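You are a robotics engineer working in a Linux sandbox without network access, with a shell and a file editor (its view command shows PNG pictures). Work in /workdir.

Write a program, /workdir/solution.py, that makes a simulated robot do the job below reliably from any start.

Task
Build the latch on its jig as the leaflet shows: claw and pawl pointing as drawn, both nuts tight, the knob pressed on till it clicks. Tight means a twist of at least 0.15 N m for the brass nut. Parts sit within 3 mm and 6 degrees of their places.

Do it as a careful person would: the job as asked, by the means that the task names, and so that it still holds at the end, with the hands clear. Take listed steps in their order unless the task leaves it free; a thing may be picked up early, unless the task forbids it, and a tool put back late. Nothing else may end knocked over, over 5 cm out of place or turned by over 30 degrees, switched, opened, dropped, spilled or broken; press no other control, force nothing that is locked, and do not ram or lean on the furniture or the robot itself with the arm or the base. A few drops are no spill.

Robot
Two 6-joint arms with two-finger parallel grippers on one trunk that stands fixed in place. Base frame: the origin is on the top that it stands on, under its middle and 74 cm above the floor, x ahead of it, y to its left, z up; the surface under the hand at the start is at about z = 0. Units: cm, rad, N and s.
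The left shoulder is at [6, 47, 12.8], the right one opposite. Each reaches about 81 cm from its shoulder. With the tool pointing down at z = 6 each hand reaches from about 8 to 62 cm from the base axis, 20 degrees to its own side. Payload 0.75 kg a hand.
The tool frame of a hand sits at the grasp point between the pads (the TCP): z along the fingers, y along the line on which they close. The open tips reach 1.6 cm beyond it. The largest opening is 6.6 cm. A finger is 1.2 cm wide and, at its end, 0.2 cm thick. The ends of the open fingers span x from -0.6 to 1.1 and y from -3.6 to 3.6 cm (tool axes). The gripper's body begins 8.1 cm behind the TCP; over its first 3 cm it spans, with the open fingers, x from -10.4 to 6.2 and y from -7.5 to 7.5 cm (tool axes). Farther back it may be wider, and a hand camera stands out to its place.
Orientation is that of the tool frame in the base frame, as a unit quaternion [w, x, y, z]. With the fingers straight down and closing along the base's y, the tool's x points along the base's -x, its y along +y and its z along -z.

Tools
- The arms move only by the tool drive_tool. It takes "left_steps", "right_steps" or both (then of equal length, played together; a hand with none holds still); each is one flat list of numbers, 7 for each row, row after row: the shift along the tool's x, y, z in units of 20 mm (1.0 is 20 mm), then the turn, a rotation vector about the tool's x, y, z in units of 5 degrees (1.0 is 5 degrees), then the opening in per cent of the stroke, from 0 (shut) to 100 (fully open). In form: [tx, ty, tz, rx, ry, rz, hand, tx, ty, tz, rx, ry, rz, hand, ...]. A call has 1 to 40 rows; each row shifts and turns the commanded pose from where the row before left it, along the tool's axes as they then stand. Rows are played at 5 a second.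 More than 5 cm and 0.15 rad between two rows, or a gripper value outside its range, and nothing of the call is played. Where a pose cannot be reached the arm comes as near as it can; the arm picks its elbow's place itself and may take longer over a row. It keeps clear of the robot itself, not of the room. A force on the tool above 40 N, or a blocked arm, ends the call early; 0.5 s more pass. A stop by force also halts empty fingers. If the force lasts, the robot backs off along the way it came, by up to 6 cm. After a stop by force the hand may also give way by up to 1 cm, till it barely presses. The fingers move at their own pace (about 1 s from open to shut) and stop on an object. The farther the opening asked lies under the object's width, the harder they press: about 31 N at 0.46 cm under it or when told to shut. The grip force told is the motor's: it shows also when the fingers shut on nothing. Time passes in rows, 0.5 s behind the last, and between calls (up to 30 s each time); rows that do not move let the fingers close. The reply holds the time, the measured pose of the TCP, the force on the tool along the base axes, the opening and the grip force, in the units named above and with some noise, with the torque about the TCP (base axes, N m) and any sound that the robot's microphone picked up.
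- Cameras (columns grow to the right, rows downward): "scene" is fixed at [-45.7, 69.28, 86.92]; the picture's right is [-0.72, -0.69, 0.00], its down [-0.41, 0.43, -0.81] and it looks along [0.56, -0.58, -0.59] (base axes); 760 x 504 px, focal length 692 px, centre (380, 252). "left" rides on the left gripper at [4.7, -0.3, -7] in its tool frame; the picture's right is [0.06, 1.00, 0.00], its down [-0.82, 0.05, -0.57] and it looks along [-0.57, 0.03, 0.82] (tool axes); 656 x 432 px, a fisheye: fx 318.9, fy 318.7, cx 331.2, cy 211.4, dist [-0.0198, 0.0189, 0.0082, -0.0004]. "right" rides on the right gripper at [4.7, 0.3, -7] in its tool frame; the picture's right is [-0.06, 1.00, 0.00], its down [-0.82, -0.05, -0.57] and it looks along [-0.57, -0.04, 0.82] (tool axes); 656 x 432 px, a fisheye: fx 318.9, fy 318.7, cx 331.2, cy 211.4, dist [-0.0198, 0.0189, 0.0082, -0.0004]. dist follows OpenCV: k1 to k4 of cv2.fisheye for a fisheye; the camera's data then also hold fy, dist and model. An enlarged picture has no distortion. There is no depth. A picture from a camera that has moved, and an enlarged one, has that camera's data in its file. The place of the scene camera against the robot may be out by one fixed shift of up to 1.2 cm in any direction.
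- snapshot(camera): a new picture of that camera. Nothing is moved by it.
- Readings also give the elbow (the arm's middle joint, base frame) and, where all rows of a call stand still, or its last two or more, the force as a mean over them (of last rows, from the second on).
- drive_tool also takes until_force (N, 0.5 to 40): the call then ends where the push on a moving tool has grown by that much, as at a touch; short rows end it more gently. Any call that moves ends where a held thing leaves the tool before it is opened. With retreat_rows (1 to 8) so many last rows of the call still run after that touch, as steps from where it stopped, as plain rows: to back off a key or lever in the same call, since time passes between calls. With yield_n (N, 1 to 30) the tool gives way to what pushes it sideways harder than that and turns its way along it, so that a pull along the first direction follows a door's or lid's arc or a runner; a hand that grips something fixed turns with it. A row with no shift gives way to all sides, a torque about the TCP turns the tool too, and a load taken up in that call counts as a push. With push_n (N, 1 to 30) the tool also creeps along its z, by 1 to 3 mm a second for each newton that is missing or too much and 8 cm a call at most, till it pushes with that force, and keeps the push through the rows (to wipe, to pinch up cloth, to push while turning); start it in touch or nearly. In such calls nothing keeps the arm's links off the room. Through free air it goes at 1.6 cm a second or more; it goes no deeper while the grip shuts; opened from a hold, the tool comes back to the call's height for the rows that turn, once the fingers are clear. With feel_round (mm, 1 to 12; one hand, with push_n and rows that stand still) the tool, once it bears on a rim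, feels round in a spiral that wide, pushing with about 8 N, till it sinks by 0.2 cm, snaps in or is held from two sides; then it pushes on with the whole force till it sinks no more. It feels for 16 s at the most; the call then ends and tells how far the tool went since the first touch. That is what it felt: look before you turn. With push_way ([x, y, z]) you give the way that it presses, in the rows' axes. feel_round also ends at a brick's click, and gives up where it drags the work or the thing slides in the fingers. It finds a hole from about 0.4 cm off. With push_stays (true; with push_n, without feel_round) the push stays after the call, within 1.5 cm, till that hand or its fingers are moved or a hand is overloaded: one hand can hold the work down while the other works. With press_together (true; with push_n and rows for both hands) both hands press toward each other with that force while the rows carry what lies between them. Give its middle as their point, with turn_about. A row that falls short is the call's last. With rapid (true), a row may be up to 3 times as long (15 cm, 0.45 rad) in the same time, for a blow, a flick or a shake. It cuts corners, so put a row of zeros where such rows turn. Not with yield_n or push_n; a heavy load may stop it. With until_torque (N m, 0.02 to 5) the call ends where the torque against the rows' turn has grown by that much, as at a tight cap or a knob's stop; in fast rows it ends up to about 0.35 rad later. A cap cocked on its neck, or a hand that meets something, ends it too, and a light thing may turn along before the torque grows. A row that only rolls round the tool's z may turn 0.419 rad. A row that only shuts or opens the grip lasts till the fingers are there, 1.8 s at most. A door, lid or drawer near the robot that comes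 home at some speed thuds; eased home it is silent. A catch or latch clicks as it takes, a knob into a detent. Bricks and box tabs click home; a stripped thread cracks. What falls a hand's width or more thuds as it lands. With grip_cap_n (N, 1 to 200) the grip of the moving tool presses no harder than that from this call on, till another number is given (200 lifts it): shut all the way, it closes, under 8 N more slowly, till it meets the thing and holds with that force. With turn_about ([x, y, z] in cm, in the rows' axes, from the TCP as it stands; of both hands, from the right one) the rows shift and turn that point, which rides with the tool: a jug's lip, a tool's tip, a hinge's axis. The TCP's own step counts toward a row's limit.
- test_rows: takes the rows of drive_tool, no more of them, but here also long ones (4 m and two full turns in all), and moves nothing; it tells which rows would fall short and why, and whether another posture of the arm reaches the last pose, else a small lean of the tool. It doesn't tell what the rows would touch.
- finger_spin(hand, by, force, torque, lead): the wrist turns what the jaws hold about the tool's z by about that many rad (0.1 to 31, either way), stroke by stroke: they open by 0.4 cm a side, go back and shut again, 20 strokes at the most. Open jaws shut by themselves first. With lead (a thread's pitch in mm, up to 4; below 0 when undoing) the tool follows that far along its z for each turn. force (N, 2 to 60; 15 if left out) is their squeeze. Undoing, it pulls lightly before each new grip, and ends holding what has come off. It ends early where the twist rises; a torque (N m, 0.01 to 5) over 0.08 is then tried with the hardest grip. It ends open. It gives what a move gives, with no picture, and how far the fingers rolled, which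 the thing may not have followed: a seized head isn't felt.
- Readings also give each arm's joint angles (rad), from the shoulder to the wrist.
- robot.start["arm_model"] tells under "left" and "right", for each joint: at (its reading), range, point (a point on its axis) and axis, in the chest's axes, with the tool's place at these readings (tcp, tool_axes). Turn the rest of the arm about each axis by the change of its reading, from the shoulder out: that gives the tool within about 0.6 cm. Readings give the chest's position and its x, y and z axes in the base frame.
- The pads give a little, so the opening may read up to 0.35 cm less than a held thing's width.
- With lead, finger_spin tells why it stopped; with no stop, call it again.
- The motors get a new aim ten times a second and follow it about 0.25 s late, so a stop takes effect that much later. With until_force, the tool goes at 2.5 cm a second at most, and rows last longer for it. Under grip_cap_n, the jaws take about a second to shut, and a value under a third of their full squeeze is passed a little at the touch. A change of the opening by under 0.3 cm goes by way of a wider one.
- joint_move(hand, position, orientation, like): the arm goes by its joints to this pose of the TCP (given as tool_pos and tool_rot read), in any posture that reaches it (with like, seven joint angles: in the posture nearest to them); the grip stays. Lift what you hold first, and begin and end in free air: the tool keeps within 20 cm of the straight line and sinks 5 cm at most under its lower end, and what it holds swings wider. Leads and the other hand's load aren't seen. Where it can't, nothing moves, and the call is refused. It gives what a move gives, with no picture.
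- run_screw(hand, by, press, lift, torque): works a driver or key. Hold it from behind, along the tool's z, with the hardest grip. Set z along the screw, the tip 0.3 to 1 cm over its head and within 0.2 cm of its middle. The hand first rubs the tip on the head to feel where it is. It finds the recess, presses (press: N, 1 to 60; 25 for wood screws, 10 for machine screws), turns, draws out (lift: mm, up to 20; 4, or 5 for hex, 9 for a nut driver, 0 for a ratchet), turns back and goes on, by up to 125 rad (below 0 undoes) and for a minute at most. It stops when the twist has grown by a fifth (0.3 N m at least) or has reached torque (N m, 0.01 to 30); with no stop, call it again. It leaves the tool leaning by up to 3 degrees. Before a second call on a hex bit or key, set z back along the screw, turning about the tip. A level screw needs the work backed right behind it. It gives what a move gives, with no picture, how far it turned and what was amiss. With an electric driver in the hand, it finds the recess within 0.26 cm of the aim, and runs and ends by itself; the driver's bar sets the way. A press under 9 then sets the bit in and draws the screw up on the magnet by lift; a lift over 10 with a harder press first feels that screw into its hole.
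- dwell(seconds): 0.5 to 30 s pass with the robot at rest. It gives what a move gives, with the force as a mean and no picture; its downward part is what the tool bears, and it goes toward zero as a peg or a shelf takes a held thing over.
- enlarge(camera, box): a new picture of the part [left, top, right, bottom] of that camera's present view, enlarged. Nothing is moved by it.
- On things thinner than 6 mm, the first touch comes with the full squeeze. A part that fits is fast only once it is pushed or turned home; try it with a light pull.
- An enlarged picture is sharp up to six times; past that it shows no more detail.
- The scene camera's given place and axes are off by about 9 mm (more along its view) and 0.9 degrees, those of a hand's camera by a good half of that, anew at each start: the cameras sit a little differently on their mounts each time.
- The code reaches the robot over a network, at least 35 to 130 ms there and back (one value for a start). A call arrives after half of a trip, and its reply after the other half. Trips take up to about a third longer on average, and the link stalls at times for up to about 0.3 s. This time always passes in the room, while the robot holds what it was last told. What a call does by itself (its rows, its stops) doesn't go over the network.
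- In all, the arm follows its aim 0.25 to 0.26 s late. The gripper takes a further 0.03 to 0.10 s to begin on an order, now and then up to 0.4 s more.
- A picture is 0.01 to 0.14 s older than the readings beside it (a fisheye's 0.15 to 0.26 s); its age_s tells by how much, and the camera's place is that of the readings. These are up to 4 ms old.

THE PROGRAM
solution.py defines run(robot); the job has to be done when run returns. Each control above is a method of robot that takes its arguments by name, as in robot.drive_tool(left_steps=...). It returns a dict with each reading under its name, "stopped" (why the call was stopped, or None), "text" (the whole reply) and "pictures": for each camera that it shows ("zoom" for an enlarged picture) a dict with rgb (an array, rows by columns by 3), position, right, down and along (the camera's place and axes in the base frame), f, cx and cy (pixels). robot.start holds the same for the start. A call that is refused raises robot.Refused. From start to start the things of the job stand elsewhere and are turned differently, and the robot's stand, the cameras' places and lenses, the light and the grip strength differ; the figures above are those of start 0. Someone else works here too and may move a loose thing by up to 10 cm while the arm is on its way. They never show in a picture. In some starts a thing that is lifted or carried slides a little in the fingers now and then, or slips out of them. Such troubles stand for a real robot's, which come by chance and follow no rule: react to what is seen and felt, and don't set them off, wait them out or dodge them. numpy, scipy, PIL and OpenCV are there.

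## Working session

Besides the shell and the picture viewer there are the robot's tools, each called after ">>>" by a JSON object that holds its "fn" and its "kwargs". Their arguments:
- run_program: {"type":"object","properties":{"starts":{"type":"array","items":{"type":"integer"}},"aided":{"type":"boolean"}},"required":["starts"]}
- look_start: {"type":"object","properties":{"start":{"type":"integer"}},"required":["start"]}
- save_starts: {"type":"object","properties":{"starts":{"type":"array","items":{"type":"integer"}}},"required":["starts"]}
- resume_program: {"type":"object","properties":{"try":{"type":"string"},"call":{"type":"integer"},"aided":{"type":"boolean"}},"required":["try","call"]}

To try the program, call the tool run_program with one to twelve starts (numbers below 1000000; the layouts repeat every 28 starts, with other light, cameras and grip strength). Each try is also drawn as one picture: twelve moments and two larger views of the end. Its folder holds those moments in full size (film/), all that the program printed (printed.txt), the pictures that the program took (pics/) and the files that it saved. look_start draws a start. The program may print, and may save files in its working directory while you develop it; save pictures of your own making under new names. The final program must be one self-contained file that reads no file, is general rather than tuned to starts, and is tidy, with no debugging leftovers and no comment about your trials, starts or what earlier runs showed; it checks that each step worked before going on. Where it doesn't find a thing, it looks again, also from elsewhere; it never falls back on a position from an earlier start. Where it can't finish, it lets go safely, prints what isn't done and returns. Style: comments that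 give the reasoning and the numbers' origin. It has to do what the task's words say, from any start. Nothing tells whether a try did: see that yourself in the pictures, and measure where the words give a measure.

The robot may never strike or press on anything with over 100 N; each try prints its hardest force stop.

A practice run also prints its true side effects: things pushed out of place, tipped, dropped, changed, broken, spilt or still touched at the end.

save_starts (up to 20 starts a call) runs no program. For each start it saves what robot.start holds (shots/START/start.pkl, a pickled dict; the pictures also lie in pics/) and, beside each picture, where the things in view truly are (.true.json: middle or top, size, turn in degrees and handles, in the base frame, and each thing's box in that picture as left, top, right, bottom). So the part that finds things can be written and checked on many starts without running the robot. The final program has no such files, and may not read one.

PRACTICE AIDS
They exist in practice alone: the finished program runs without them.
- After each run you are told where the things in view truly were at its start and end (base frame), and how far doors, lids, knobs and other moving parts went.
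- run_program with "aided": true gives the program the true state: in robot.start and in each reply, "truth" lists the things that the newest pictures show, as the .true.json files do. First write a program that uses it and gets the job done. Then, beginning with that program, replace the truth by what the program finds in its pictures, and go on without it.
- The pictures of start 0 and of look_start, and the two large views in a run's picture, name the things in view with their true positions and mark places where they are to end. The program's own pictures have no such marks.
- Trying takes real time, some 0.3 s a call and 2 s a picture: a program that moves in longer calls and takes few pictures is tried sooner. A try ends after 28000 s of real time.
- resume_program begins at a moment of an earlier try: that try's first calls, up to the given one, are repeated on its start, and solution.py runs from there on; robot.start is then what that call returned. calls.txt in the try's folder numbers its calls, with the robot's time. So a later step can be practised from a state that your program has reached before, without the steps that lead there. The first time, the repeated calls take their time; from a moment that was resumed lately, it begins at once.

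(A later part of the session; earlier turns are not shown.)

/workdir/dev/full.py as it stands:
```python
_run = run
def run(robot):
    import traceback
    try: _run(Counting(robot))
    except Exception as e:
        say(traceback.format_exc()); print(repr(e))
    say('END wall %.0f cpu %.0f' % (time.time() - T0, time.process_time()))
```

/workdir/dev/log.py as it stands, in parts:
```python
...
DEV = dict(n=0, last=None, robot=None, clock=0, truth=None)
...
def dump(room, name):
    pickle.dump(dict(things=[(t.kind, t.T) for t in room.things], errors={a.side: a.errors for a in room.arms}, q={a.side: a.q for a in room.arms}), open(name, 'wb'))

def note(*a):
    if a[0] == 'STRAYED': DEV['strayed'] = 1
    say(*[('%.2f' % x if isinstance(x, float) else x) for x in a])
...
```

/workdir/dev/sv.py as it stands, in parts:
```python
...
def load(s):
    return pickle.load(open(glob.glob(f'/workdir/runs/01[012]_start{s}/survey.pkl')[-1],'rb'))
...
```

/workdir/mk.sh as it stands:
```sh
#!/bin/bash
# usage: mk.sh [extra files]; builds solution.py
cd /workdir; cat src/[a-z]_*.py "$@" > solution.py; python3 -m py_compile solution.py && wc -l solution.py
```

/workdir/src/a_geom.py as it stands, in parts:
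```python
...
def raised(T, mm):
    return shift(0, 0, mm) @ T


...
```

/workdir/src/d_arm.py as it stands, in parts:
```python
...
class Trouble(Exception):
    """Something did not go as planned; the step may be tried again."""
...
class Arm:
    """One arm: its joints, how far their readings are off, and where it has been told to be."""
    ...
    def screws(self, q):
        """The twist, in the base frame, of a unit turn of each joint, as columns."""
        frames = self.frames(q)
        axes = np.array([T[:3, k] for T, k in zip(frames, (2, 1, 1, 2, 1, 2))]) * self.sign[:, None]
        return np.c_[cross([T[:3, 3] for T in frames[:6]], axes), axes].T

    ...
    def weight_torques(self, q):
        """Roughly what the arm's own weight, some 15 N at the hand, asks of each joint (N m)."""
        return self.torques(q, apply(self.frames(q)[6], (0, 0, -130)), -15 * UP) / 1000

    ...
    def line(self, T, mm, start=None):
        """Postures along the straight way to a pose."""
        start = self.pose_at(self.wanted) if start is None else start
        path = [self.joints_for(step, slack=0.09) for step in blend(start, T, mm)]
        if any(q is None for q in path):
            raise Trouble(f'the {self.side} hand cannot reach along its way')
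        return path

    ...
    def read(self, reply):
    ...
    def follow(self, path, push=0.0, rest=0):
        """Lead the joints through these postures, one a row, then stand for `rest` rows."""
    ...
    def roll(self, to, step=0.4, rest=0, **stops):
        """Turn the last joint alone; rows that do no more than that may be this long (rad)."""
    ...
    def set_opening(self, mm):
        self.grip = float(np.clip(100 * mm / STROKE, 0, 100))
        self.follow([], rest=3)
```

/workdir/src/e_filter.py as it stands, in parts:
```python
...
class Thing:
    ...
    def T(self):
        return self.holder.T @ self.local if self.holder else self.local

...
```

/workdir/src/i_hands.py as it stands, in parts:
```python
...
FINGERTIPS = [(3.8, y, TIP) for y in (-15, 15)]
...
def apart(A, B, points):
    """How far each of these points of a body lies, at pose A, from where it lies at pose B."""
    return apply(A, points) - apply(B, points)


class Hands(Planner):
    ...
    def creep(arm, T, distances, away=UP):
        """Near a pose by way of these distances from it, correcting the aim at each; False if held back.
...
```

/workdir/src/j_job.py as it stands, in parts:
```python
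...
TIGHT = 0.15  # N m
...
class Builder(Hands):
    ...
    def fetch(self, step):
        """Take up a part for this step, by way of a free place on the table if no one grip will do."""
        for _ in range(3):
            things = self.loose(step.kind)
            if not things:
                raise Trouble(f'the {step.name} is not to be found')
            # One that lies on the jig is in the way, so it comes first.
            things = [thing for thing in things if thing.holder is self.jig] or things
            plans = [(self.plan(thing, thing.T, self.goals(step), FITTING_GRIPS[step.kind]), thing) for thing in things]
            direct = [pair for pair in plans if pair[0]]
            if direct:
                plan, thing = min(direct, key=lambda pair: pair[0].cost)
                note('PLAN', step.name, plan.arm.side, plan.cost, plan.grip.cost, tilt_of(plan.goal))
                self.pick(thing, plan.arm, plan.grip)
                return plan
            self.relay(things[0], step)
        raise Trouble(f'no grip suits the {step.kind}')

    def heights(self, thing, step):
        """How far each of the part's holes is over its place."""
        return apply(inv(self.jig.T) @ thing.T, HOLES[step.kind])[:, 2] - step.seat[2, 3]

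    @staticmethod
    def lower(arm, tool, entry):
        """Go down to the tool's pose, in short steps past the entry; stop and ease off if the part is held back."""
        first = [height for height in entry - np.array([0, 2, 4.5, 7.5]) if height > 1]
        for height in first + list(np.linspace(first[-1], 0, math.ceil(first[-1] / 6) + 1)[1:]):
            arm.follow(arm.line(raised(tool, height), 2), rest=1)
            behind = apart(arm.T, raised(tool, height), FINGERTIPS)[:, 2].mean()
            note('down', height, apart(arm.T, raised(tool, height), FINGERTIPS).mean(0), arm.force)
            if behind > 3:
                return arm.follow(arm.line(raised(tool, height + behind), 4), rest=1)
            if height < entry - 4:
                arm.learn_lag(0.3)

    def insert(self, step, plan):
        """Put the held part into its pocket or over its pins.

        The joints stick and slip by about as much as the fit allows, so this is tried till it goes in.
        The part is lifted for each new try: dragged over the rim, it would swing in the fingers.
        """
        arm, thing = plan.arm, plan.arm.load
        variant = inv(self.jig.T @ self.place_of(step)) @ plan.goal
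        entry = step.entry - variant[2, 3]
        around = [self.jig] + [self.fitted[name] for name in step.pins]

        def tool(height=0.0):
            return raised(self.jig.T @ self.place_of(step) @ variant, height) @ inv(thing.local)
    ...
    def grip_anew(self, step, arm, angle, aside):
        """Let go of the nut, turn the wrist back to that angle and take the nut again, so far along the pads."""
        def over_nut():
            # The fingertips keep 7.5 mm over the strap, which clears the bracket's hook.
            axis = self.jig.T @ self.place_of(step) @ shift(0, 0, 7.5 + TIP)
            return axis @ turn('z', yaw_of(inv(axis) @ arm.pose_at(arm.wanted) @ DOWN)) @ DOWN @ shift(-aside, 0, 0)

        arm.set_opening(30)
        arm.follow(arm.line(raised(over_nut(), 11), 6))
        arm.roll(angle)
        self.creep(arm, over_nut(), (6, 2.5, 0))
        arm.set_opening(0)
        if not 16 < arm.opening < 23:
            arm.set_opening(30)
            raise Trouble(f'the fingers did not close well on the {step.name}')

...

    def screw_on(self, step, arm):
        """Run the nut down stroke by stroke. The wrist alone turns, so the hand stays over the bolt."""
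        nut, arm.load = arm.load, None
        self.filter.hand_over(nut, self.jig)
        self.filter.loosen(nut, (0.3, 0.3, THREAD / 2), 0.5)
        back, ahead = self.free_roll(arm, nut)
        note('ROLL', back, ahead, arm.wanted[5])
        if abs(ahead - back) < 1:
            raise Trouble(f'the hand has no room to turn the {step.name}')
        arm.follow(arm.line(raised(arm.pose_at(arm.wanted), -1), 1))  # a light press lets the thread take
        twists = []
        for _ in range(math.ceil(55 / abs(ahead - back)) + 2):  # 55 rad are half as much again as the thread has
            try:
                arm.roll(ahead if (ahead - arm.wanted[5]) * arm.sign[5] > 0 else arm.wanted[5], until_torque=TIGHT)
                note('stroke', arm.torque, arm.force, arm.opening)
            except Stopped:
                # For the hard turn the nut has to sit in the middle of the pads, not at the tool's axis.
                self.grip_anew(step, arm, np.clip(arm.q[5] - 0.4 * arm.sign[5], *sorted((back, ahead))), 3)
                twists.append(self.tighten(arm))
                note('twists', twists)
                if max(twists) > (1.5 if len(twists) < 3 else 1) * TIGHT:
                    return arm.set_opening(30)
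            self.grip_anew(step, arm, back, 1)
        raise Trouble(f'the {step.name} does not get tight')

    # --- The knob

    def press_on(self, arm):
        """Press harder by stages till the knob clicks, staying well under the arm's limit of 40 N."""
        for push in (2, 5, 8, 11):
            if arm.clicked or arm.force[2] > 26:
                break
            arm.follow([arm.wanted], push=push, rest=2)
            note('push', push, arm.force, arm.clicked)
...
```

```bash
cd /workdir; grep -vE "  v[0-9]|creep (6|2.50) " runs/023_start1/log.txt | cut -c1-140 | head -150
```

```text
    0 [350.3 471.8 198.2] [381.1 -40.7  79.7] [34.76, 47.22, 19.89] [38.11, -4.09, 7.99]
    0 PLAN left nut left 0.87 0.00 0.14
  658 refound 0.14
  661 creep 28 [ 0.21 -0.96  1.8 ]
  662 creep 20 [ 0.23 -0.14 -1.19]
  664 creep 13 [0.15 0.15 0.72]
  665 creep 8 [ 0.48 -0.17  0.18]
  666 creep 4 [-0.05  0.26 -0.24]
  669 grip nut 19.10 20.50 [ 1.08  0.81  0.86 -0.    0.01 -0.  ]
  671 load nut 19.10 [1.05 1.01 0.12] [ 0.03 -0.29  0.08]
  675 load nut 19.10 [ 0.06 -0.04  0.02] [-0.15 -0.03  0.17]
  678 creep 9.50 [ 0.61  1.41 -2.17]
  678 creep 7 [ 0.21  1.13 -0.17]
  678 load nut 19.10 [-0.02 -0.22 -0.14] [-0.14 -0.04  0.2 ]
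  680 creep 5 [-0.87 -0.35 -1.54]
  680 miss [0.94]
  681 creep 3.50 [-0.2  -0.77 -1.34]
  681 miss [0.79]
  682 miss [0.51]
  683 down 5.68 [-0.22  0.57 -6.34] [ 5.3 -7.4 -0.8]
  684 down 3.68 [-0.22  0.57 -4.34] [ 1.1 -2.4 -2. ]
  685 down 1.18 [ 0.09  0.03 -2.05] [ 3.3 -4.9  2.4]
  686 down 0.00 [ 0.18  0.11 -0.97] [ 5.1 -8.   7.6]
  686 load nut 19.10 [0.09 0.16 0.03] [ 0.12 -0.18  0.13]
  686 heights [6.73]
  686 before release [ 0.27  0.2   6.73 -0.16 -0.04 59.78]
  686 ROLL 2.75 -2.55 -0.64
  690 stroke [0.19 0.07 0.02] [ 5.5 -8.9  6.3] 19.10
  699 creep 0 [-0.98  1.34 -0.81]
  704 stroke [0.05 0.01 0.02] [ 2.5 -5.1  1.6] 18.90
  713 creep 0 [-0.42  0.89 -2.03]
  718 stroke [-0.2  -0.14 -0.01] [-6.   8.2  0.1] 19.10
  727 creep 0 [-0.44  0.63 -6.91]
  732 stroke [ 0.08 -0.06  0.04] [ 2.8 -5.9  1.9] 19.20
  740 creep 0 [ 0.12  1.03 -1.31]
  745 stroke [ 0.1   0.06 -0.04] [ 4.4 -6.9  5.7] 19.10
  754 creep 0 [-0.71  0.21 -1.2 ]
  759 stroke [-0.08 -0.06  0.02] [ 0.8 -1.2  6.5] 20.10
  768 creep 0 [-0.03  0.74 -4.24]
  773 stroke [0.02 0.03 0.04] [ 4.5 -6.9  5.8] 20.60
  781 creep 0 [ 1.36 -0.54  0.36]
  786   ! call 489 drive_tool stopped in row 12 (left hand): the torque grew by the amount asked; the commanded pose is now the measured one
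  793 creep 0 [-0.46  0.57 -5.19]
  796 tighten [-0.03  0.02  0.14] [ 1.1 -2.   1.1] -0.70 20.20
  797 tighten [0.02 0.06 0.14] [ 1.8 -2.3  1.4] -0.74 20.20
  798 tighten [0.   0.03 0.15] [ 0.9 -1.9  0.2] -0.78 20.60
  800 tighten [0.02 0.07 0.13] [ 1.3 -3.1  1.3] -0.82 20.40
  801 tighten [-0.11 -0.18  0.05] [-4.9  7.8 -0.2] -0.87 20.20
  802 tighten [0.15 0.02 0.06] [ 4.7 -8.9  5.9] -0.91 20.10
  804 tighten [-0.01  0.05  0.04] [-1.6  0.  -0.2] -0.95 20.00
  805 tighten [-0.16 -0.09  0.05] [-2.9  4.   0. ] -1.00 19.90
  806 tighten [ 0.16  0.04 -0.02] [ 4.6 -7.7  6.1] -1.04 19.90
  806 twists [np.float64(0.06979524827085191)]
  814 creep 0 [0.52 0.95 2.52]
  817   ! call 514 drive_tool stopped in row 2 (left hand): the torque grew by the amount asked; the commanded pose is now the measured one 
  824 creep 0 [ 0.57  0.4  -0.9 ]
  827 tighten [-0.18 -0.09  0.17] [-4.1  4.  -1.7] 2.74 19.20
  828 tighten [-0.19 -0.16  0.3 ] [-2.6  5.1  0. ] 2.71 19.40
  829 tighten [-0.2  -0.12  0.33] [-3.   4.   0.3] 2.67 19.10
  831 tighten [-0.15 -0.15  0.29] [-3.9  3.7  0.5] 2.63 19.80
  832 tighten [0.15 0.   0.22] [ 0.1 -1.6  3.4] 2.58 19.90
  834 tighten [-0.16 -0.17  0.23] [-3.3  4.4 -0.6] 2.53 19.90
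  835 tighten [0.18 0.   0.22] [ 4.  -7.4  7.1] 2.49 20.20
  836 tighten [-0.17 -0.13  0.18] [-5.9  8.6  0.4] 2.45 20.30
  838 tighten [0.23 0.01 0.17] [ 3.9 -5.5  6.4] 2.41 20.30
  838 twists [np.float64(0.06979524827085191), np.float64(0.24900753224047512)]
  841 INSPECT left nut [ 0.38 -0.41] [0.05] 0.15 0.00
  841 CHECKPOINT left nut call 534 wall 299 cpu 13 rss 166 MB
  841 PLAN right nut right 0.61 0.00 0.14
  856 refound 0.93
  859 creep 28 [ 0.92 -0.06 -0.42]
  860 creep 20 [ 0.08 -0.19 -0.31]
  862 creep 13 [ 0.2  -0.28 -1.23]
  863 creep 8 [ 0.46  0.07 -0.35]
  864 creep 4 [-0.2  -0.46 -0.23]
  867 grip nut 20.50 20.50 [ 0.77  0.19  0.3   0.    0.   -0.  ]
  870 load nut 20.50 [ 0.68  0.16 -0.37] [ 0.54 -0.2   0.1 ]
  875 load nut 20.50 [-0.23  0.21 -0.42] [-0.03 -0.44  0.01]
  877 creep 9.50 [-2.83  1.48  2.53]
  878 creep 7 [-2.22  0.44  0.2 ]
  878 load nut 20.50 [ 0.22  0.24 -0.13] [ 0.08 -0.21 -0.37]
  880 creep 5 [-2.52 -0.19 -2.63]
  880 miss [2.53]
  880 creep 3.50 [-2.29  0.04 -1.2 ]
  880 miss [2.29]
  882 miss [2.44]
  882 creep 1.50 [-0.76  2.16 -1.34]
  882 miss [2.29]
  885 creep 9.50 [-0.08  0.81  2.5 ]
  886 creep 7 [-0.38  0.51  1.5 ]
  886 load nut 20.50 [ 0.09 -0.29 -0.12] [-0.42  0.13  0.19]
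  887 creep 5 [-1.38  0.8  -1.1 ]
  887 miss [1.61]
  888 creep 3.50 [-0.29  0.44  0.57]
  888 miss [0.53]
  889 miss [0.2]
  890 down 5.70 [0.56 0.12 1.5 ] [1.2 1.4 2.1]
  891 down 3.70 [0.74 0.29 0.98] [-1.4 -1.3  3.9]
  892 down 1.20 [ 1.35 -0.22  2.18] [-1.4 -2.   5. ]
  893 down 0.00 [ 1.57 -0.52  0.31] [ 0.2 -0.3  1.9]
  893 STRAYED nut 0.86 0.90
  893 load nut 18.90 [-0.88  0.09 -0.7 ] [ 0.27 -4.02 -0.04]
  893 heights [8.5]
  893 before release [  -0.42    0.61    8.5    -3.71   -4.05 -164.71]
  893 ROLL -2.75 2.55 -1.71
  899 stroke [-0.12  0.13 -0.01] [0.  0.  3.5] 18.90
  908 creep 0 [-0.45 -0.47 -1.21]
  912 stroke [ 0.24 -0.17  0.02] [-0.6 -1.8 -0.1] 19.20
  921 creep 0 [ 0.18 -0.71 -1.47]
  926 stroke [ 0.11 -0.1   0.04] [2.1 2.  0.5] 19.20
  935 creep 0 [-1.02  0.96  0.69]
  940 stroke [0.03 0.   0.02] [-0.3 -1.6  4.3] 20.10
  949 creep 0 [ 0.39 -0.82 -1.27]
  953 stroke [ 0.18 -0.1   0.  ] [1.4 0.8 2.4] 20.60
  962 creep 0 [-0.23  1.01 -0.65]
  967 stroke [ 0.08 -0.08  0.01] [0.7 1.2 1.6] 18.90
  976 creep 0 [-0.78 -0.86 -1.53]
  980 stroke [0.09 0.06 0.03] [ 0.2 -0.4  2.1] 19.10
  989 creep 0 [0.83 0.83 0.79]
  993   ! call 635 drive_tool stopped in row 7 (right hand): the torque grew by the amount asked; the commanded pose is now the measured one
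 1001 creep 0 [-0.49 -0.68  0.09]
 1004 tighten [-0.09  0.15  0.13] [2.9 2.7 5.9] -0.83 20.60
 1005 tighten [-0.09  0.13  0.09] [3.  2.5 6.1] -0.79 20.60
 1007 tighten [-0.13  0.14  0.08] [3.1 2.7 6.6] -0.74 20.60
 1008 tighten [-0.13  0.14  0.02] [3.1 1.9 5. ] -0.70 20.50
 1009 tighten [-0.06  0.12  0.01] [2.7 2.8 5.3] -0.66 20.20
 1011 tighten [-0.11  0.15 -0.05] [3.3 2.8 5.7] -0.62 20.00
 1012 tighten [ 0.09 -0.22 -0.02] [-1.9 -2.3  2.8] -0.58 19.70
 1014 tighten [-0.11  0.2  -0.08] [5.  4.8 7.2] -0.53 19.20
 1015 tighten [-0.06  0.16  0.01] [1.3 1.9 4.5] -0.50 19.10
 1015 twists [np.float64(0.05066931843714727)]
 1022 creep 0 [ 0.3  -1.82 -1.66]
 1024   ! call 660 drive_tool stopped in row 2 (right hand): the torque grew by the amount asked; the commanded pose is now the measured one
 1032 creep 0 [-1.42  0.21 -1.44]
 1034 tighten [ 0.16 -0.07  0.17] [-4.7 -6.9  1.3] -2.73 19.30
 1036 tighten [ 0.25 -0.08  0.27] [-4.2 -6.8  0.3] -2.70 19.00
 1037 tighten [ 0.11 -0.03  0.34] [-1.5 -1.6  2.7] -2.67 19.10
 1038 tighten [ 0.21 -0.06  0.27] [-4.  -4.5  0.8] -2.62 19.50
 1040 tighten [ 0.11 -0.05  0.32] [-1.1 -2.1  2.7] -2.58 19.80
 1041 tighten [ 0.12 -0.05  0.24] [-4.  -4.2  2.2] -2.54 20.00
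 1042 tighten [-0.01  0.05  0.28] [-0.9  1.2  3.2] -2.50 20.20
 1044 tighten [-0.06  0.05  0.23] [1.3 2.9 3.9] -2.45 20.10
 1045 tighten [0.01 0.07 0.2 ] [0.6 0.2 4. ] -2.41 20.20
 1045 twists [np.float64(0.05066931843714727), np.float64(0.26027629551079867)]
 1048 INSPECT right nut [ 0.57 -0.03] [-0.46] 0.78 -0.00
 1048 CHECKPOINT right nut call 680 wall 578 cpu 26 rss 167 MB
```

```bash
cd /workdir; grep -E "creep|stroke|miss|down" runs/023_start1/log.txt | sed -n 8,52p | cut -c1-100; ls dev/an*.py; cat dev/exp4.py | head -40; ls runs/*/*.pkl | grep -v cp_ | head -30
```

```text
  680 creep 5 [-0.87 -0.35 -1.54]
  680 miss [0.94]
  681 creep 3.50 [-0.2  -0.77 -1.34]
  681 miss [0.79]
  682 creep 2.50 [-0.39 -0.35 -3.94]
  682 miss [0.51]
  683 down 5.68 [-0.22  0.57 -6.34] [ 5.3 -7.4 -0.8]
  684 down 3.68 [-0.22  0.57 -4.34] [ 1.1 -2.4 -2. ]
  685 down 1.18 [ 0.09  0.03 -2.05] [ 3.3 -4.9  2.4]
  686 down 0.00 [ 0.18  0.11 -0.97] [ 5.1 -8.   7.6]
  690 stroke [0.19 0.07 0.02] [ 5.5 -8.9  6.3] 19.10
  697 creep 6 [ 0.75 -2.38  9.11]
  698 creep 2.50 [ 0.39 -0.2   3.58]
  699 creep 0 [-0.98  1.34 -0.81]
  704 stroke [0.05 0.01 0.02] [ 2.5 -5.1  1.6] 18.90
  711 creep 6 [0.33 0.01 0.24]
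  712 creep 2.50 [-0.13  0.74  2.62]
  713 creep 0 [-0.42  0.89 -2.03]
  718 stroke [-0.2  -0.14 -0.01] [-6.   8.2  0.1] 19.10
  724 creep 6 [-0.34 -1.9  -1.29]
  726 creep 2.50 [ 0.8   0.15 -1.51]
  727 creep 0 [-0.44  0.63 -6.91]
  732 stroke [ 0.08 -0.06  0.04] [ 2.8 -5.9  1.9] 19.20
  738 creep 6 [0.93 0.42 4.84]
  740 creep 2.50 [ 1.04 -0.22  4.85]
  740 creep 0 [ 0.12  1.03 -1.31]
  745 stroke [ 0.1   0.06 -0.04] [ 4.4 -6.9  5.7] 19.10
  752 creep 6 [-0.72 -1.55  2.33]
  753 creep 2.50 [-0.78  0.08 -1.79]
  754 creep 0 [-0.71  0.21 -1.2 ]
  759 stroke [-0.08 -0.06  0.02] [ 0.8 -1.2  6.5] 20.10
  766 creep 6 [ 0.74 -0.56  1.73]
  767 creep 2.50 [ 0.64 -0.46  2.93]
  768 creep 0 [-0.03  0.74 -4.24]
  773 stroke [0.02 0.03 0.04] [ 4.5 -6.9  5.8] 20.60
  780 creep 6 [-1.54  0.61 -2.4 ]
  780 creep 2.50 [-0.69  0.48  0.01]
  781 creep 0 [ 1.36 -0.54  0.36]
  791 creep 6 [-1.5  -1.44 -1.68]
  792 creep 2.50 [-0.38 -0.95 -0.29]
  793 creep 0 [-0.46  0.57 -5.19]
  813 creep 6 [1.13 0.06 0.83]
  814 creep 2.50 [0.81 1.27 1.12]
  814 creep 0 [0.52 0.95 2.52]
  822 creep 6 [ 2.33  0.01 -0.55]
dev/an1.py
dev/an2.py
dev/an3.py
dev/an4.py
dev/an5.py
dev/an6.py
dev/an7.py
def run(robot):
    room = Room(robot); L, R = room.arms; F = room.filter; log = []
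    for a in (R, L):
        room.park(a); room.see_fingers(a)
    lf = [t for t in robot.start['truth'] if t['name'] == 'leaflet']
    lf = lf[0]['centre'] if lf else [57, 0]
    def keep(tag, a, v): log.append((tag, a.side, dict(rgb=v.rgb, f=v.f, centre=v.centre, told=v.told, T=v.T), a.q, a.opening))
    room.travel(L, room.viewpoint(L, (320, -40, 0), 400, (25, 35), range(-60, 61, 20))); v = room.picture(L, (320, -40, 0), 260); keep('first', L, v)
    jig = Thing('jig'); F.put(jig, None, shift(lf[0] * 10 - 232, lf[1] * 10, 0) @ turn('z', -90), (20, 35, .1), (.05, .05, 3))
    if not room.see(L, v, jig): return
    room.things.append(jig)
    leaf = Thing('leaflet'); F.put(leaf, None, jig.T @ shift(0, 145, 0), (15, 35, 2), (1, 1, 3)); room.see(L, v, leaf, .4); room.things.append(leaf)
    for a, ys in ((L, (320, 80)), (R, (-420, -170))):
        az = np.degrees(np.arctan2(*(jig.middle() - a.shoulder)[1::-1]))
        for dist, b in ((320, 0), (230, -45), (230, 45)):
            q = room.viewpoint(a, jig.middle(), dist, (30, 40, 20), [az + b + d for d in (-15, 0, 15)])
            if q is None: say('no view', a.side, dist, b); continue
            room.travel(a, q); v = room.picture(a, jig.middle(), 100); room.see(a, v, jig)
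        for x, y in ((400, ys[1]), (400, ys[0]), (150, ys[0]), (150, ys[1])):
            q = room.viewpoint(a, (x, y, 0), 400, (10, 20, 30))
            if q is None: say('no view', a.side, x, y); continue
            room.travel(a, q); v = room.picture(a, (x, y, 0), 200); say(a.side, x, y, a.q, (a.q - a.wanted) * 1000)
            room.see(a, v, jig); room.see(a, v, leaf, .4); keep('tile', a, v)
    c = apply(leaf.T, (0, 67, 132)); a = L if c[1] > -30 else R
    q = room.viewpoint(a, c, 360, (55, 45, 65), range(-40, 41, 10))
    if q is not None: room.travel(a, q); v = room.picture(a, c, 240); room.see(a, v, leaf, .4); keep('leaf', a, v)
    pickle.dump(MOVES, open('moves.pkl', 'wb'))
    say(jig.T[:3, 3], yaw_of(jig.T), twist(inv(jig.T) @ leaf.T))
    pickle.dump((log, jig.T, leaf.T, {a.side: a.errors for a in room.arms}), open('survey.pkl', 'wb'))
runs/006_start1/fr.pkl
runs/006_start2/fr.pkl
runs/006_start3/fr.pkl
runs/008_start0/cal.pkl
runs/008_start11/cal.pkl
runs/008_start3/cal.pkl
runs/008_start4/cal.pkl
runs/008_start6/cal.pkl
runs/008_start9/cal.pkl
runs/009_start0/j.pkl
runs/009_start3/j.pkl
runs/009_start4/j.pkl
runs/010_start0/survey.pkl
runs/010_start6/survey.pkl
runs/011_start10/moves.pkl
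runs/011_start10/survey.pkl
runs/011_start13/moves.pkl
runs/011_start13/survey.pkl
runs/011_start14/moves.pkl
runs/011_start14/survey.pkl
runs/011_start2/moves.pkl
runs/011_start2/survey.pkl
runs/011_start20/moves.pkl
runs/011_start20/survey.pkl
runs/011_start21/moves.pkl
runs/011_start21/survey.pkl
runs/011_start23/moves.pkl
runs/011_start23/survey.pkl
runs/011_start3/moves.pkl
runs/011_start3/survey.pkl
```

```bash
cd /workdir; python3 - <<'E'
def sub(path, old, new, count=1):
    s=open(path).read(); assert old in s, (path, old); open(path,'w').write(s.replace(old,new,count))
def between(path, a, b, new):
    s=open(path).read(); i=s.index(a); j=s.index(b,i); open(path,'w').write(s[:i]+new+s[j:])
sub('src/j_job.py', """        arm.follow(arm.line(raised(over_nut(), 11), 6))
        arm.roll(angle)
        self.creep(arm, over_nut(), (6, 2.5, 0))
""", """        for _ in range(3):
            arm.follow(arm.line(raised(over_nut(), 11), 6))
            arm.roll(angle)
            self.creep(arm, over_nut(), (6, 2.5, 0))
            if np.abs(apart(arm.T, over_nut(), FINGERTIPS)).max() < 2.7:
                break
""")
between('src/j_job.py', "    @staticmethod\n    def tighten(", "    def screw_on(", '''    @staticmethod
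    def tighten(arm):
        """Turn on in small steps till the pads slip; returns the largest twist (N m) that the nut has borne.

        How much the pads can twist rises and falls as the knurl passes under them, once in 45 degrees.
        """
        most = 0.0
        with contextlib.suppress(Stopped):  # the pads may roll off the nut
            for _ in range(18):
                arm.roll(arm.wanted[5] + 0.05 * arm.sign[5], step=0.026, rest=2)
                twisting = -arm.torque @ arm.T[:3, 2] - 0.08  # the wrist's own friction is in the reading
                most = max(most, twisting)
                note('tighten', arm.torque, arm.force, arm.q[5], arm.opening)
                if most > 1.3 * TIGHT and twisting < most:
                    break
        return most

''')
between('src/j_job.py', "        twists = []\n", "    # --- The knob", '''        for _ in range(math.ceil(55 / abs(ahead - back)) + 2):  # 55 rad are half as much again as the thread has
            try:
                if (ahead - arm.wanted[5]) * arm.sign[5] > 0.1:
                    arm.roll(ahead, until_torque=TIGHT)
                note('stroke', arm.torque, arm.force, arm.opening)
            except Stopped:
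                # For the hard turn the nut has to sit in the middle of the pads, not at the tool's axis.
                self.grip_anew(step, arm, np.clip(arm.q[5], *sorted((back, ahead - 0.6 * arm.sign[5]))), 3)
                if self.tighten(arm) > TIGHT:
                    return arm.set_opening(30)
            self.grip_anew(step, arm, back, 1)
        raise Trouble(f'the {step.name} does not get tight')

''')
s=open('dev/log.py').read()
s+='''
MOVES = []
_play = Arm.play
def play(self, rows, rest, **stops):
    try: _play(self, rows, rest, **stops)
    finally: MOVES.append((self.side, DEV['clock'], len(rows), rest, self.aim.copy(), self.wanted.copy(), self.q.copy(), self.heading.copy(), self.lag.copy(), self.weight_torques(self.q), self.force.copy(), self.opening, self.load and self.load.kind, self.aim_known, __import__('sys')._getframe(2).f_code.co_name, self.screws(self.q), self.T[:3, 3]))
Arm.play = play
'''
open('dev/log.py','w').write(s)
s=open('dev/full.py').read()
s+="    pickle.dump(MOVES, open('moves.pkl', 'wb'))\n"
open('dev/full.py','w').write(s)
E
./mk.sh dev/log.py dev/full.py
```

```text
2129 solution.py
```

>>> {"fn": "run_program", "kwargs": {"starts": [3,11,12,13,15,16,17,18,19,20,21,22], "aided": true}}

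```text
start 3: the program ran to its end; ended at 1120 s after 740 calls; force stops 0; side effects: none; picture: runs/024_start3/film.png
truly, at the start (base frame, cm): latch bracket middle [15.6, 1.7, 1.4], turned -52.0 degrees; pivot bolt middle [20.7, -26.0, 1.8], turned -74.0 degrees; pivot bolt middle [42.1, -22.7, 1.8], turned -16.0 degrees; forked claw middle [16.6, -36.9, 0.4], turned -96.0 degrees; latch pawl middle [27.7, -34.6, 1.0], turned 99.0 degrees; cover strap middle [38.9, -31.7, 1.4], turned -73.0 degrees; brass nut middle [31.9, 9.6, 0.8], turned 32.0 degrees; brass nut middle [47.9, -36.0, 0.8], turned -68.0 degrees; release knob middle [26.9, -26.7, 1.3], turned -166.0 degrees; bracket rest middle [23.7, 5.9, 0.6], turned -78.0 degrees; strap rest middle [38.9, -31.7, 0.6], turned -73.0 degrees; leaflet middle [57.1, -9.4, 13.3], turned -88.0 degrees
truly, at the end (base frame, cm): latch bracket middle [33.4, -12.0, 4.1], turned -90.0 degrees; pivot bolt middle [32.6, -8.9, 4.0], turned 86.0 degrees; pivot bolt middle [33.3, -15.7, 4.0], turned 25.0 degrees; forked claw middle [31.5, -15.6, 3.7], turned -90.0 degrees; latch pawl middle [33.9, -9.9, 4.3], turned -90.0 degrees; cover strap middle [32.9, -12.3, 4.3], turned 96.0 degrees; brass nut middle [33.3, -15.7, 5.3], turned 19.0 degrees; brass nut middle [32.6, -8.9, 5.3], turned -90.0 degrees; release knob middle [35.4, -7.1, 5.4], turned 24.0 degrees; strap rest middle [38.9, -31.8, 0.6], turned -73.0 degrees; leaflet middle [57.1, -9.4, 13.3], turned -88.0 degrees

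start 11: the program ran to its end; ended at 1206 s after 723 calls; force stops 0; side effects: none; picture: runs/024_start11/film.png
truly, at the start (base frame, cm): latch bracket middle [22.0, 23.6, 1.6], turned -26.0 degrees; pivot bolt middle [12.7, -10.2, 1.8], turned -31.0 degrees; pivot bolt middle [39.1, 10.2, 1.8], turned -111.0 degrees; forked claw middle [44.4, -47.2, 0.4], turned 150.0 degrees; latch pawl middle [23.5, -45.6, 1.0], turned -6.0 degrees; cover strap middle [44.7, -34.8, 1.4], turned -112.0 degrees; brass nut middle [18.3, -1.5, 0.8], turned 64.0 degrees; brass nut middle [19.8, -11.1, 0.8], turned 97.0 degrees; release knob middle [31.6, -29.9, 1.3], turned -91.0 degrees; strap rest middle [44.7, -34.8, 0.6], turned -112.0 degrees; leaflet middle [56.2, -3.1, 13.3], turned -91.0 degrees; bracket rest middle [29.6, 26.1, 0.6], turned -66.0 degrees
truly, at the end (base frame, cm): latch bracket middle [33.4, -6.9, 4.1], turned -89.0 degrees; pivot bolt middle [32.6, -3.9, 4.0], turned 27.0 degrees; pivot bolt middle [33.3, -10.7, 4.0], turned 85.0 degrees; forked claw middle [31.6, -10.6, 3.7], turned -89.0 degrees; latch pawl middle [33.9, -4.9, 4.3], turned -89.0 degrees; cover strap middle [32.9, -7.3, 4.3], turned 96.0 degrees; brass nut middle [32.6, -3.9, 5.3], turned 27.0 degrees; brass nut middle [33.3, -10.7, 5.3], turned -78.0 degrees; release knob middle [35.4, -2.1, 5.4], turned 74.0 degrees; strap rest middle [44.7, -34.8, 0.6], turned -112.0 degrees; bracket rest middle [29.6, 26.1, 0.6], turned -66.0 degrees

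start 12: the program ran to its end; ended at 1019 s after 599 calls; force stops 0; side effects: none; picture: runs/024_start12/film.png
truly, at the start (base frame, cm): latch bracket middle [30.4, 14.6, 1.1], turned -170.0 degrees; pivot bolt middle [24.2, -35.0, 1.8], turned -175.0 degrees; pivot bolt middle [21.9, -20.5, 1.8], turned 95.0 degrees; forked claw middle [12.3, -30.0, 0.4], turned 16.0 degrees; latch pawl middle [25.2, -53.5, 1.0], turned 161.0 degrees; cover strap middle [31.9, -28.5, 1.4], turned -115.0 degrees; brass nut middle [36.3, 4.7, 0.8], turned 56.0 degrees; brass nut middle [12.8, -13.4, 0.8], turned -171.0 degrees; release knob middle [18.5, -26.5, 1.3], turned -65.0 degrees; strap rest middle [31.9, -28.5, 0.6], turned -115.0 degrees; leaflet middle [57.4, -16.5, 13.3], turned -91.0 degrees
truly, at the end (base frame, cm): latch bracket middle [33.4, -11.9, 4.1], turned -90.0 degrees; pivot bolt middle [32.6, -8.9, 4.0], turned -151.0 degrees; pivot bolt middle [33.3, -15.7, 4.0], turned -94.0 degrees; forked claw middle [31.6, -15.5, 3.7], turned -90.0 degrees; latch pawl middle [33.9, -9.9, 4.3], turned -89.0 degrees; cover strap middle [33.0, -12.3, 4.3], turned 95.0 degrees; brass nut middle [33.3, -15.7, 5.3], turned 64.0 degrees; brass nut middle [32.6, -8.9, 5.3], turned 92.0 degrees; release knob middle [35.4, -7.1, 5.4], turned -67.0 degrees; strap rest middle [31.8, -28.5, 0.6], turned -115.0 degrees; leaflet middle [57.4, -16.5, 13.3], turned -91.0 degrees; bracket rest middle [21.8, 9.9, 0.6], turned -89.0 degrees

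start 13: the program ran to its end; ended at 1609 s after 857 calls; force stops 0; side effects: none; picture: runs/024_start13/film.png
truly, at the start (base frame, cm): latch bracket middle [38.3, 36.1, 2.3], turned 141.0 degrees; pivot bolt middle [26.9, 10.8, 1.8], turned -156.0 degrees; pivot bolt middle [26.3, 4.9, 1.8], turned 58.0 degrees; forked claw middle [39.5, -27.4, 0.4], turned -78.0 degrees; latch pawl middle [25.7, -2.1, 1.0], turned -158.0 degrees; cover strap middle [30.7, -20.0, 1.4], turned -64.0 degrees; brass nut middle [16.8, -34.1, 0.8], turned 75.0 degrees; brass nut middle [41.0, 15.4, 0.8], turned -15.0 degrees; release knob middle [30.5, 19.6, 1.3], turned 177.0 degrees; strap rest middle [30.7, -20.0, 0.6], turned -64.0 degrees; bracket rest middle [35.8, 34.1, 0.6], turned -87.0 degrees; leaflet middle [61.0, 7.4, 13.3], turned -90.0 degrees
truly, at the end (base frame, cm): latch bracket middle [38.5, 3.0, 4.1], turned -90.0 degrees; pivot bolt middle [37.6, 6.1, 4.0], turned -153.0 degrees; pivot bolt middle [38.3, -0.7, 4.0], turned 25.0 degrees; forked claw middle [36.6, -0.5, 3.7], turned -91.0 degrees; latch pawl middle [38.9, 5.1, 4.3], turned -90.0 degrees; cover strap middle [37.9, 2.7, 4.3], turned -84.0 degrees; brass nut middle [38.3, -0.7, 5.3], turned -30.0 degrees; brass nut middle [37.6, 6.1, 5.3], turned -85.0 degrees; release knob middle [40.4, 7.9, 5.4], turned -67.0 degrees; bracket rest middle [35.7, 34.1, 0.6], turned -87.0 degrees; strap rest middle [30.6, -20.0, 0.6], turned -65.0 degrees

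start 15: the program ran to its end; ended at 1232 s after 650 calls; force stops 0; side effects: none; picture: runs/024_start15/film.png
truly, at the start (base frame, cm): latch bracket middle [42.3, 28.3, 2.3], turned -102.0 degrees; pivot bolt middle [34.3, -19.7, 1.8], turned -55.0 degrees; pivot bolt middle [25.6, -10.1, 1.8], turned 158.0 degrees; forked claw middle [16.0, 0.3, 0.4], turned -75.0 degrees; latch pawl middle [24.0, -16.9, 1.0], turned -173.0 degrees; cover strap middle [32.1, -30.9, 1.4], turned -57.0 degrees; brass nut middle [4.9, 11.4, 0.8], turned 12.0 degrees; brass nut middle [10.2, -26.5, 0.8], turned -33.0 degrees; release knob middle [18.2, -26.9, 1.3], turned -164.0 degrees; strap rest middle [32.1, -30.9, 0.6], turned -57.0 degrees; leaflet middle [55.1, -8.0, 13.3], turned -89.0 degrees; bracket rest middle [44.1, 24.6, 0.6], turned -113.0 degrees
truly, at the end (base frame, cm): latch bracket middle [33.5, -1.9, 4.1], turned -90.0 degrees; pivot bolt middle [33.3, -5.7, 4.0], turned -35.0 degrees; pivot bolt middle [32.6, 1.1, 4.0], turned 146.0 degrees; forked claw middle [31.6, -5.5, 3.7], turned -91.0 degrees; latch pawl middle [33.9, 0.1, 4.3], turned -90.0 degrees; cover strap middle [32.9, -2.3, 4.3], turned -84.0 degrees; brass nut middle [32.6, 1.1, 5.3], turned -140.0 degrees; brass nut middle [33.3, -5.7, 5.3], turned 163.0 degrees; release knob middle [35.4, 2.9, 5.5], turned -165.0 degrees; strap rest middle [32.0, -30.9, 0.6], turned -57.0 degrees; bracket rest middle [44.1, 24.6, 0.6], turned -112.0 degrees; leaflet middle [55.1, -8.0, 13.3], turned -89.0 degrees
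Not done: out of place: pawl. Not fitted: nothing.

start 16: the program ran to its end; ended at 1314 s after 889 calls; force stops 0; side effects: none; picture: runs/024_start16/film.png
truly, at the start (base frame, cm): latch bracket middle [31.2, 17.1, 1.1], turned 103.0 degrees; pivot bolt middle [41.7, -2.6, 1.8], turned 74.0 degrees; pivot bolt middle [17.3, -8.9, 1.8], turned 110.0 degrees; forked claw middle [21.2, -27.5, 0.4], turned 119.0 degrees; latch pawl middle [35.4, -10.8, 1.0], turned 45.0 degrees; cover strap middle [45.7, -25.0, 1.4], turned -87.0 degrees; brass nut middle [33.3, -18.3, 0.8], turned -80.0 degrees; brass nut middle [40.2, -31.6, 0.8], turned -48.0 degrees; release knob middle [21.1, -2.7, 1.3], turned -23.0 degrees; bracket rest middle [38.3, 20.8, 0.6], turned -78.0 degrees; leaflet middle [56.7, 2.6, 13.3], turned -88.0 degrees; strap rest middle [45.7, -25.0, 0.6], turned -87.0 degrees
truly, at the end (base frame, cm): latch bracket middle [33.5, 3.1, 4.1], turned -90.0 degrees; pivot bolt middle [33.3, -0.7, 4.0], turned -35.0 degrees; pivot bolt middle [32.6, 6.1, 4.0], turned 26.0 degrees; forked claw middle [31.6, -0.5, 3.7], turned -91.0 degrees; latch pawl middle [33.9, 5.1, 4.3], turned -91.0 degrees; cover strap middle [32.9, 2.7, 4.3], turned 96.0 degrees; brass nut middle [32.6, 6.1, 5.3], turned 34.0 degrees; brass nut middle [33.3, -0.7, 5.3], turned 134.0 degrees; release knob middle [35.4, 7.9, 5.4], turned 22.0 degrees; strap rest middle [45.7, -25.0, 0.6], turned -87.0 degrees; bracket rest middle [38.3, 20.7, 0.6], turned -78.0 degrees

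start 17: the program ran to its end; ended at 1103 s after 688 calls; force stops 0; side effects: none; picture: runs/024_start17/film.png
truly, at the start (base frame, cm): latch bracket middle [15.9, 25.5, 1.1], turned 113.0 degrees; pivot bolt middle [11.0, -6.7, 1.8], turned -78.0 degrees; pivot bolt middle [17.1, -8.9, 1.8], turned 75.0 degrees; forked claw middle [31.7, 17.8, 0.4], turned 145.0 degrees; latch pawl middle [5.8, -22.9, 1.0], turned -91.0 degrees; cover strap middle [28.9, -14.3, 1.4], turned -78.0 degrees; brass nut middle [37.4, -29.9, 0.8], turned -176.0 degrees; brass nut middle [22.1, 6.4, 0.8], turned 159.0 degrees; release knob middle [25.9, 13.6, 1.3], turned -3.0 degrees; leaflet middle [57.4, 1.5, 13.3], turned -89.0 degrees; bracket rest middle [33.0, 30.0, 0.6], turned -90.0 degrees; strap rest middle [28.9, -14.3, 0.6], turned -78.0 degrees
truly, at the end (base frame, cm): latch bracket middle [33.5, 3.1, 4.1], turned -90.0 degrees; pivot bolt middle [33.3, -0.7, 4.0], turned -155.0 degrees; pivot bolt middle [32.6, 6.1, 4.0], turned -94.0 degrees; forked claw middle [31.6, -0.5, 3.7], turned -91.0 degrees; latch pawl middle [33.9, 5.1, 4.3], turned -91.0 degrees; cover strap middle [33.0, 2.7, 4.3], turned 95.0 degrees; brass nut middle [33.3, -0.7, 5.3], turned 86.0 degrees; brass nut middle [32.6, 6.1, 5.3], turned 79.0 degrees; release knob middle [35.4, 7.9, 5.4], turned 71.0 degrees; bracket rest middle [33.0, 30.0, 0.6], turned -90.0 degrees; strap rest middle [28.9, -14.4, 0.6], turned -78.0 degrees

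start 18: the program ran to its end; ended at 1276 s after 711 calls; force stops 0; side effects: none; picture: runs/024_start18/film.png
truly, at the start (base frame, cm): latch bracket middle [17.6, 18.7, 1.1], turned -178.0 degrees; pivot bolt middle [22.1, 3.6, 1.8], turned 150.0 degrees; pivot bolt middle [43.6, 12.8, 1.8], turned 171.0 degrees; forked claw middle [50.2, -35.1, 0.4], turned 82.0 degrees; latch pawl middle [11.7, -14.6, 1.0], turned 13.0 degrees; cover strap middle [40.5, -17.1, 1.4], turned -52.0 degrees; brass nut middle [42.9, 1.0, 0.8], turned 57.0 degrees; brass nut middle [20.1, -22.3, 0.8], turned -99.0 degrees; release knob middle [25.5, -17.8, 1.3], turned 129.0 degrees; bracket rest middle [33.0, 25.0, 0.6], turned -90.0 degrees; strap rest middle [40.5, -17.1, 0.6], turned -52.0 degrees; leaflet middle [57.4, -2.0, 13.3], turned -90.0 degrees
truly, at the end (base frame, cm): latch bracket middle [33.5, -1.9, 4.1], turned -90.0 degrees; pivot bolt middle [32.6, 1.1, 4.0], turned -34.0 degrees; pivot bolt middle [33.3, -5.7, 4.0], turned -94.0 degrees; forked claw middle [31.6, -5.5, 3.7], turned -91.0 degrees; latch pawl middle [33.9, 0.1, 4.3], turned -91.0 degrees; cover strap middle [32.9, -2.3, 4.3], turned 96.0 degrees; brass nut middle [33.3, -5.7, 5.3], turned 165.0 degrees; brass nut middle [32.6, 1.1, 5.3], turned -132.0 degrees; release knob middle [35.4, 2.8, 5.4], turned 129.0 degrees; bracket rest middle [33.0, 25.0, 0.6], turned -90.0 degrees; strap rest middle [40.5, -17.2, 0.6], turned -52.0 degrees

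start 19: the program ran to its end; ended at 1075 s after 697 calls; force stops 0; side effects: none; picture: runs/024_start19/film.png
truly, at the start (base frame, cm): latch bracket middle [23.9, 24.5, 1.6], turned -4.0 degrees; pivot bolt middle [41.9, -11.0, 1.8], turned -107.0 degrees; pivot bolt middle [13.8, 2.1, 1.8], turned 82.0 degrees; forked claw middle [20.9, 3.3, 0.4], turned 176.0 degrees; latch pawl middle [22.9, -10.0, 1.0], turned 81.0 degrees; cover strap middle [37.6, -27.5, 1.4], turned -72.0 degrees; brass nut middle [41.8, -20.2, 0.8], turned 164.0 degrees; brass nut middle [24.8, 9.2, 0.8], turned 150.0 degrees; release knob middle [19.0, -29.0, 1.3], turned -105.0 degrees; leaflet middle [56.6, 6.1, 13.3], turned -92.0 degrees; bracket rest middle [33.2, 21.1, 0.6], turned -117.0 degrees; strap rest middle [37.6, -27.5, 0.6], turned -72.0 degrees
truly, at the end (base frame, cm): latch bracket middle [33.5, 3.0, 4.1], turned -90.0 degrees; pivot bolt middle [33.3, -0.7, 4.0], turned -94.0 degrees; pivot bolt middle [32.6, 6.1, 4.0], turned 26.0 degrees; forked claw middle [31.6, -0.6, 3.7], turned -91.0 degrees; latch pawl middle [33.9, 5.1, 4.3], turned -90.0 degrees; cover strap middle [32.9, 2.7, 4.3], turned -84.0 degrees; brass nut middle [33.3, -0.7, 5.3], turned -27.0 degrees; brass nut middle [32.6, 6.1, 5.3], turned 62.0 degrees; release knob middle [35.4, 7.9, 5.4], turned 60.0 degrees; strap rest middle [37.6, -27.5, 0.6], turned -72.0 degrees; bracket rest middle [33.2, 21.1, 0.6], turned -117.0 degrees

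start 20: the program ran to its end; ended at 1901 s after 878 calls; force stops 0; side effects: none; picture: runs/024_start20/film.png
truly, at the start (base frame, cm): latch bracket middle [16.9, -1.6, 1.8], turned -23.0 degrees; pivot bolt middle [28.9, -24.8, 1.8], turned 164.0 degrees; pivot bolt middle [34.7, 1.9, 1.8], turned -73.0 degrees; forked claw middle [36.3, -13.2, 0.4], turned 132.0 degrees; latch pawl middle [46.7, -42.1, 1.0], turned -134.0 degrees; cover strap middle [33.8, -32.2, 1.4], turned -95.0 degrees; brass nut middle [17.6, -31.8, 0.8], turned 31.0 degrees; brass nut middle [17.1, -17.8, 0.8], turned -101.0 degrees; release knob middle [5.5, -15.4, 1.3], turned 89.0 degrees; strap rest middle [33.8, -32.2, 0.6], turned -95.0 degrees; leaflet middle [51.2, -11.6, 13.3], turned -89.0 degrees
truly, at the end (base frame, cm): latch bracket middle [28.5, -12.0, 4.1], turned -89.0 degrees; pivot bolt middle [27.6, -8.9, 4.0], turned -30.0 degrees; pivot bolt middle [28.3, -15.7, 4.0], turned -30.0 degrees; forked claw middle [36.0, -10.4, 0.4], turned 33.0 degrees; latch pawl middle [28.9, -9.9, 4.3], turned -90.0 degrees; cover strap middle [33.8, -32.2, 1.4], turned -95.0 degrees; brass nut middle [17.6, -31.8, 0.8], turned 31.0 degrees; brass nut middle [17.1, -17.8, 0.8], turned -101.0 degrees; release knob middle [5.5, -15.4, 1.3], turned 89.0 degrees
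RuntimeError('dev time limit')

start 21: the program ran to its end; ended at 1115 s after 676 calls; force stops 0; side effects: none; picture: runs/024_start21/film.png
truly, at the start (base frame, cm): latch bracket middle [31.0, 11.3, 1.7], turned -112.0 degrees; pivot bolt middle [48.5, 15.7, 1.8], turned 159.0 degrees; pivot bolt middle [11.7, 0.7, 1.8], turned 119.0 degrees; forked claw middle [36.6, -26.2, 0.4], turned 96.0 degrees; latch pawl middle [19.7, -31.1, 1.0], turned -142.0 degrees; cover strap middle [38.4, -39.6, 1.4], turned -73.0 degrees; brass nut middle [11.5, -13.4, 0.8], turned -66.0 degrees; brass nut middle [27.2, -38.9, 0.8], turned 144.0 degrees; release knob middle [32.2, -36.6, 1.3], turned -33.0 degrees; strap rest middle [38.4, -39.6, 0.6], turned -73.0 degrees; leaflet middle [53.3, -13.9, 13.3], turned -92.0 degrees
truly, at the end (base frame, cm): latch bracket middle [33.4, -11.9, 4.1], turned -90.0 degrees; pivot bolt middle [33.3, -15.7, 4.0], turned 146.0 degrees; forked claw middle [31.6, -15.5, 3.7], turned -91.0 degrees; latch pawl middle [33.9, -9.9, 4.3], turned -89.0 degrees; cover strap middle [32.9, -12.3, 4.3], turned 96.0 degrees; brass nut middle [32.6, -8.9, 5.3], turned -131.0 degrees; brass nut middle [33.3, -15.7, 5.3], turned 41.0 degrees; release knob middle [35.4, -7.0, 5.4], turned 177.0 degrees; strap rest middle [38.4, -39.6, 0.6], turned -73.0 degrees; leaflet middle [53.3, -13.9, 13.3], turned -92.0 degrees
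Not done: out of place: pawl. Not fitted: nothing.

start 22: the program ran to its end; ended at 307 s after 144 calls; force stops 0; side effects: lt bracket is still touched; picture: runs/024_start22/film.png
truly, at the start (base frame, cm): latch bracket middle [36.6, 23.8, 1.7], turned 35.0 degrees; pivot bolt middle [24.0, 15.1, 1.8], turned -162.0 degrees; pivot bolt middle [45.9, 10.8, 1.8], turned -172.0 degrees; forked claw middle [50.1, -21.6, 0.4], turned -9.0 degrees; latch pawl middle [36.7, -9.9, 1.0], turned -77.0 degrees; cover strap middle [34.4, -23.9, 1.4], turned -62.0 degrees; brass nut middle [22.6, 3.4, 0.8], turned -53.0 degrees; brass nut middle [13.2, -7.4, 0.8], turned -112.0 degrees; release knob middle [49.2, -27.5, 1.3], turned -94.0 degrees; strap rest middle [34.4, -23.9, 0.6], turned -62.0 degrees; bracket rest middle [40.1, 30.1, 0.6], turned -115.0 degrees; leaflet middle [60.3, 5.2, 13.3], turned -86.0 degrees
truly, at the end (base frame, cm): latch bracket middle [39.1, 8.5, 6.6], turned -91.0 degrees; pivot bolt middle [37.6, 11.1, 4.0], turned -150.0 degrees; pivot bolt middle [38.3, 4.3, 4.0], turned -90.0 degrees; forked claw middle [50.1, -21.6, 0.4], turned -9.0 degrees; latch pawl middle [36.7, -9.9, 1.0], turned -77.0 degrees; cover strap middle [34.4, -23.9, 1.4], turned -62.0 degrees; brass nut middle [22.6, 3.4, 0.8], turned -53.0 degrees; brass nut middle [13.2, -7.4, 0.8], turned -112.0 degrees; release knob middle [49.2, -27.5, 1.3], turned -94.0 degrees; leaflet middle [60.3, 5.2, 13.3], turned -86.0 degrees; bracket rest middle [37.7, 28.1, 0.6], turned -91.0 degrees; strap rest middle [34.4, -23.9, 0.6], turned -62.0 degrees
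ValueError('The truth value of an array with more than one element is ambiguous. Use a.any() or a.all()')
```

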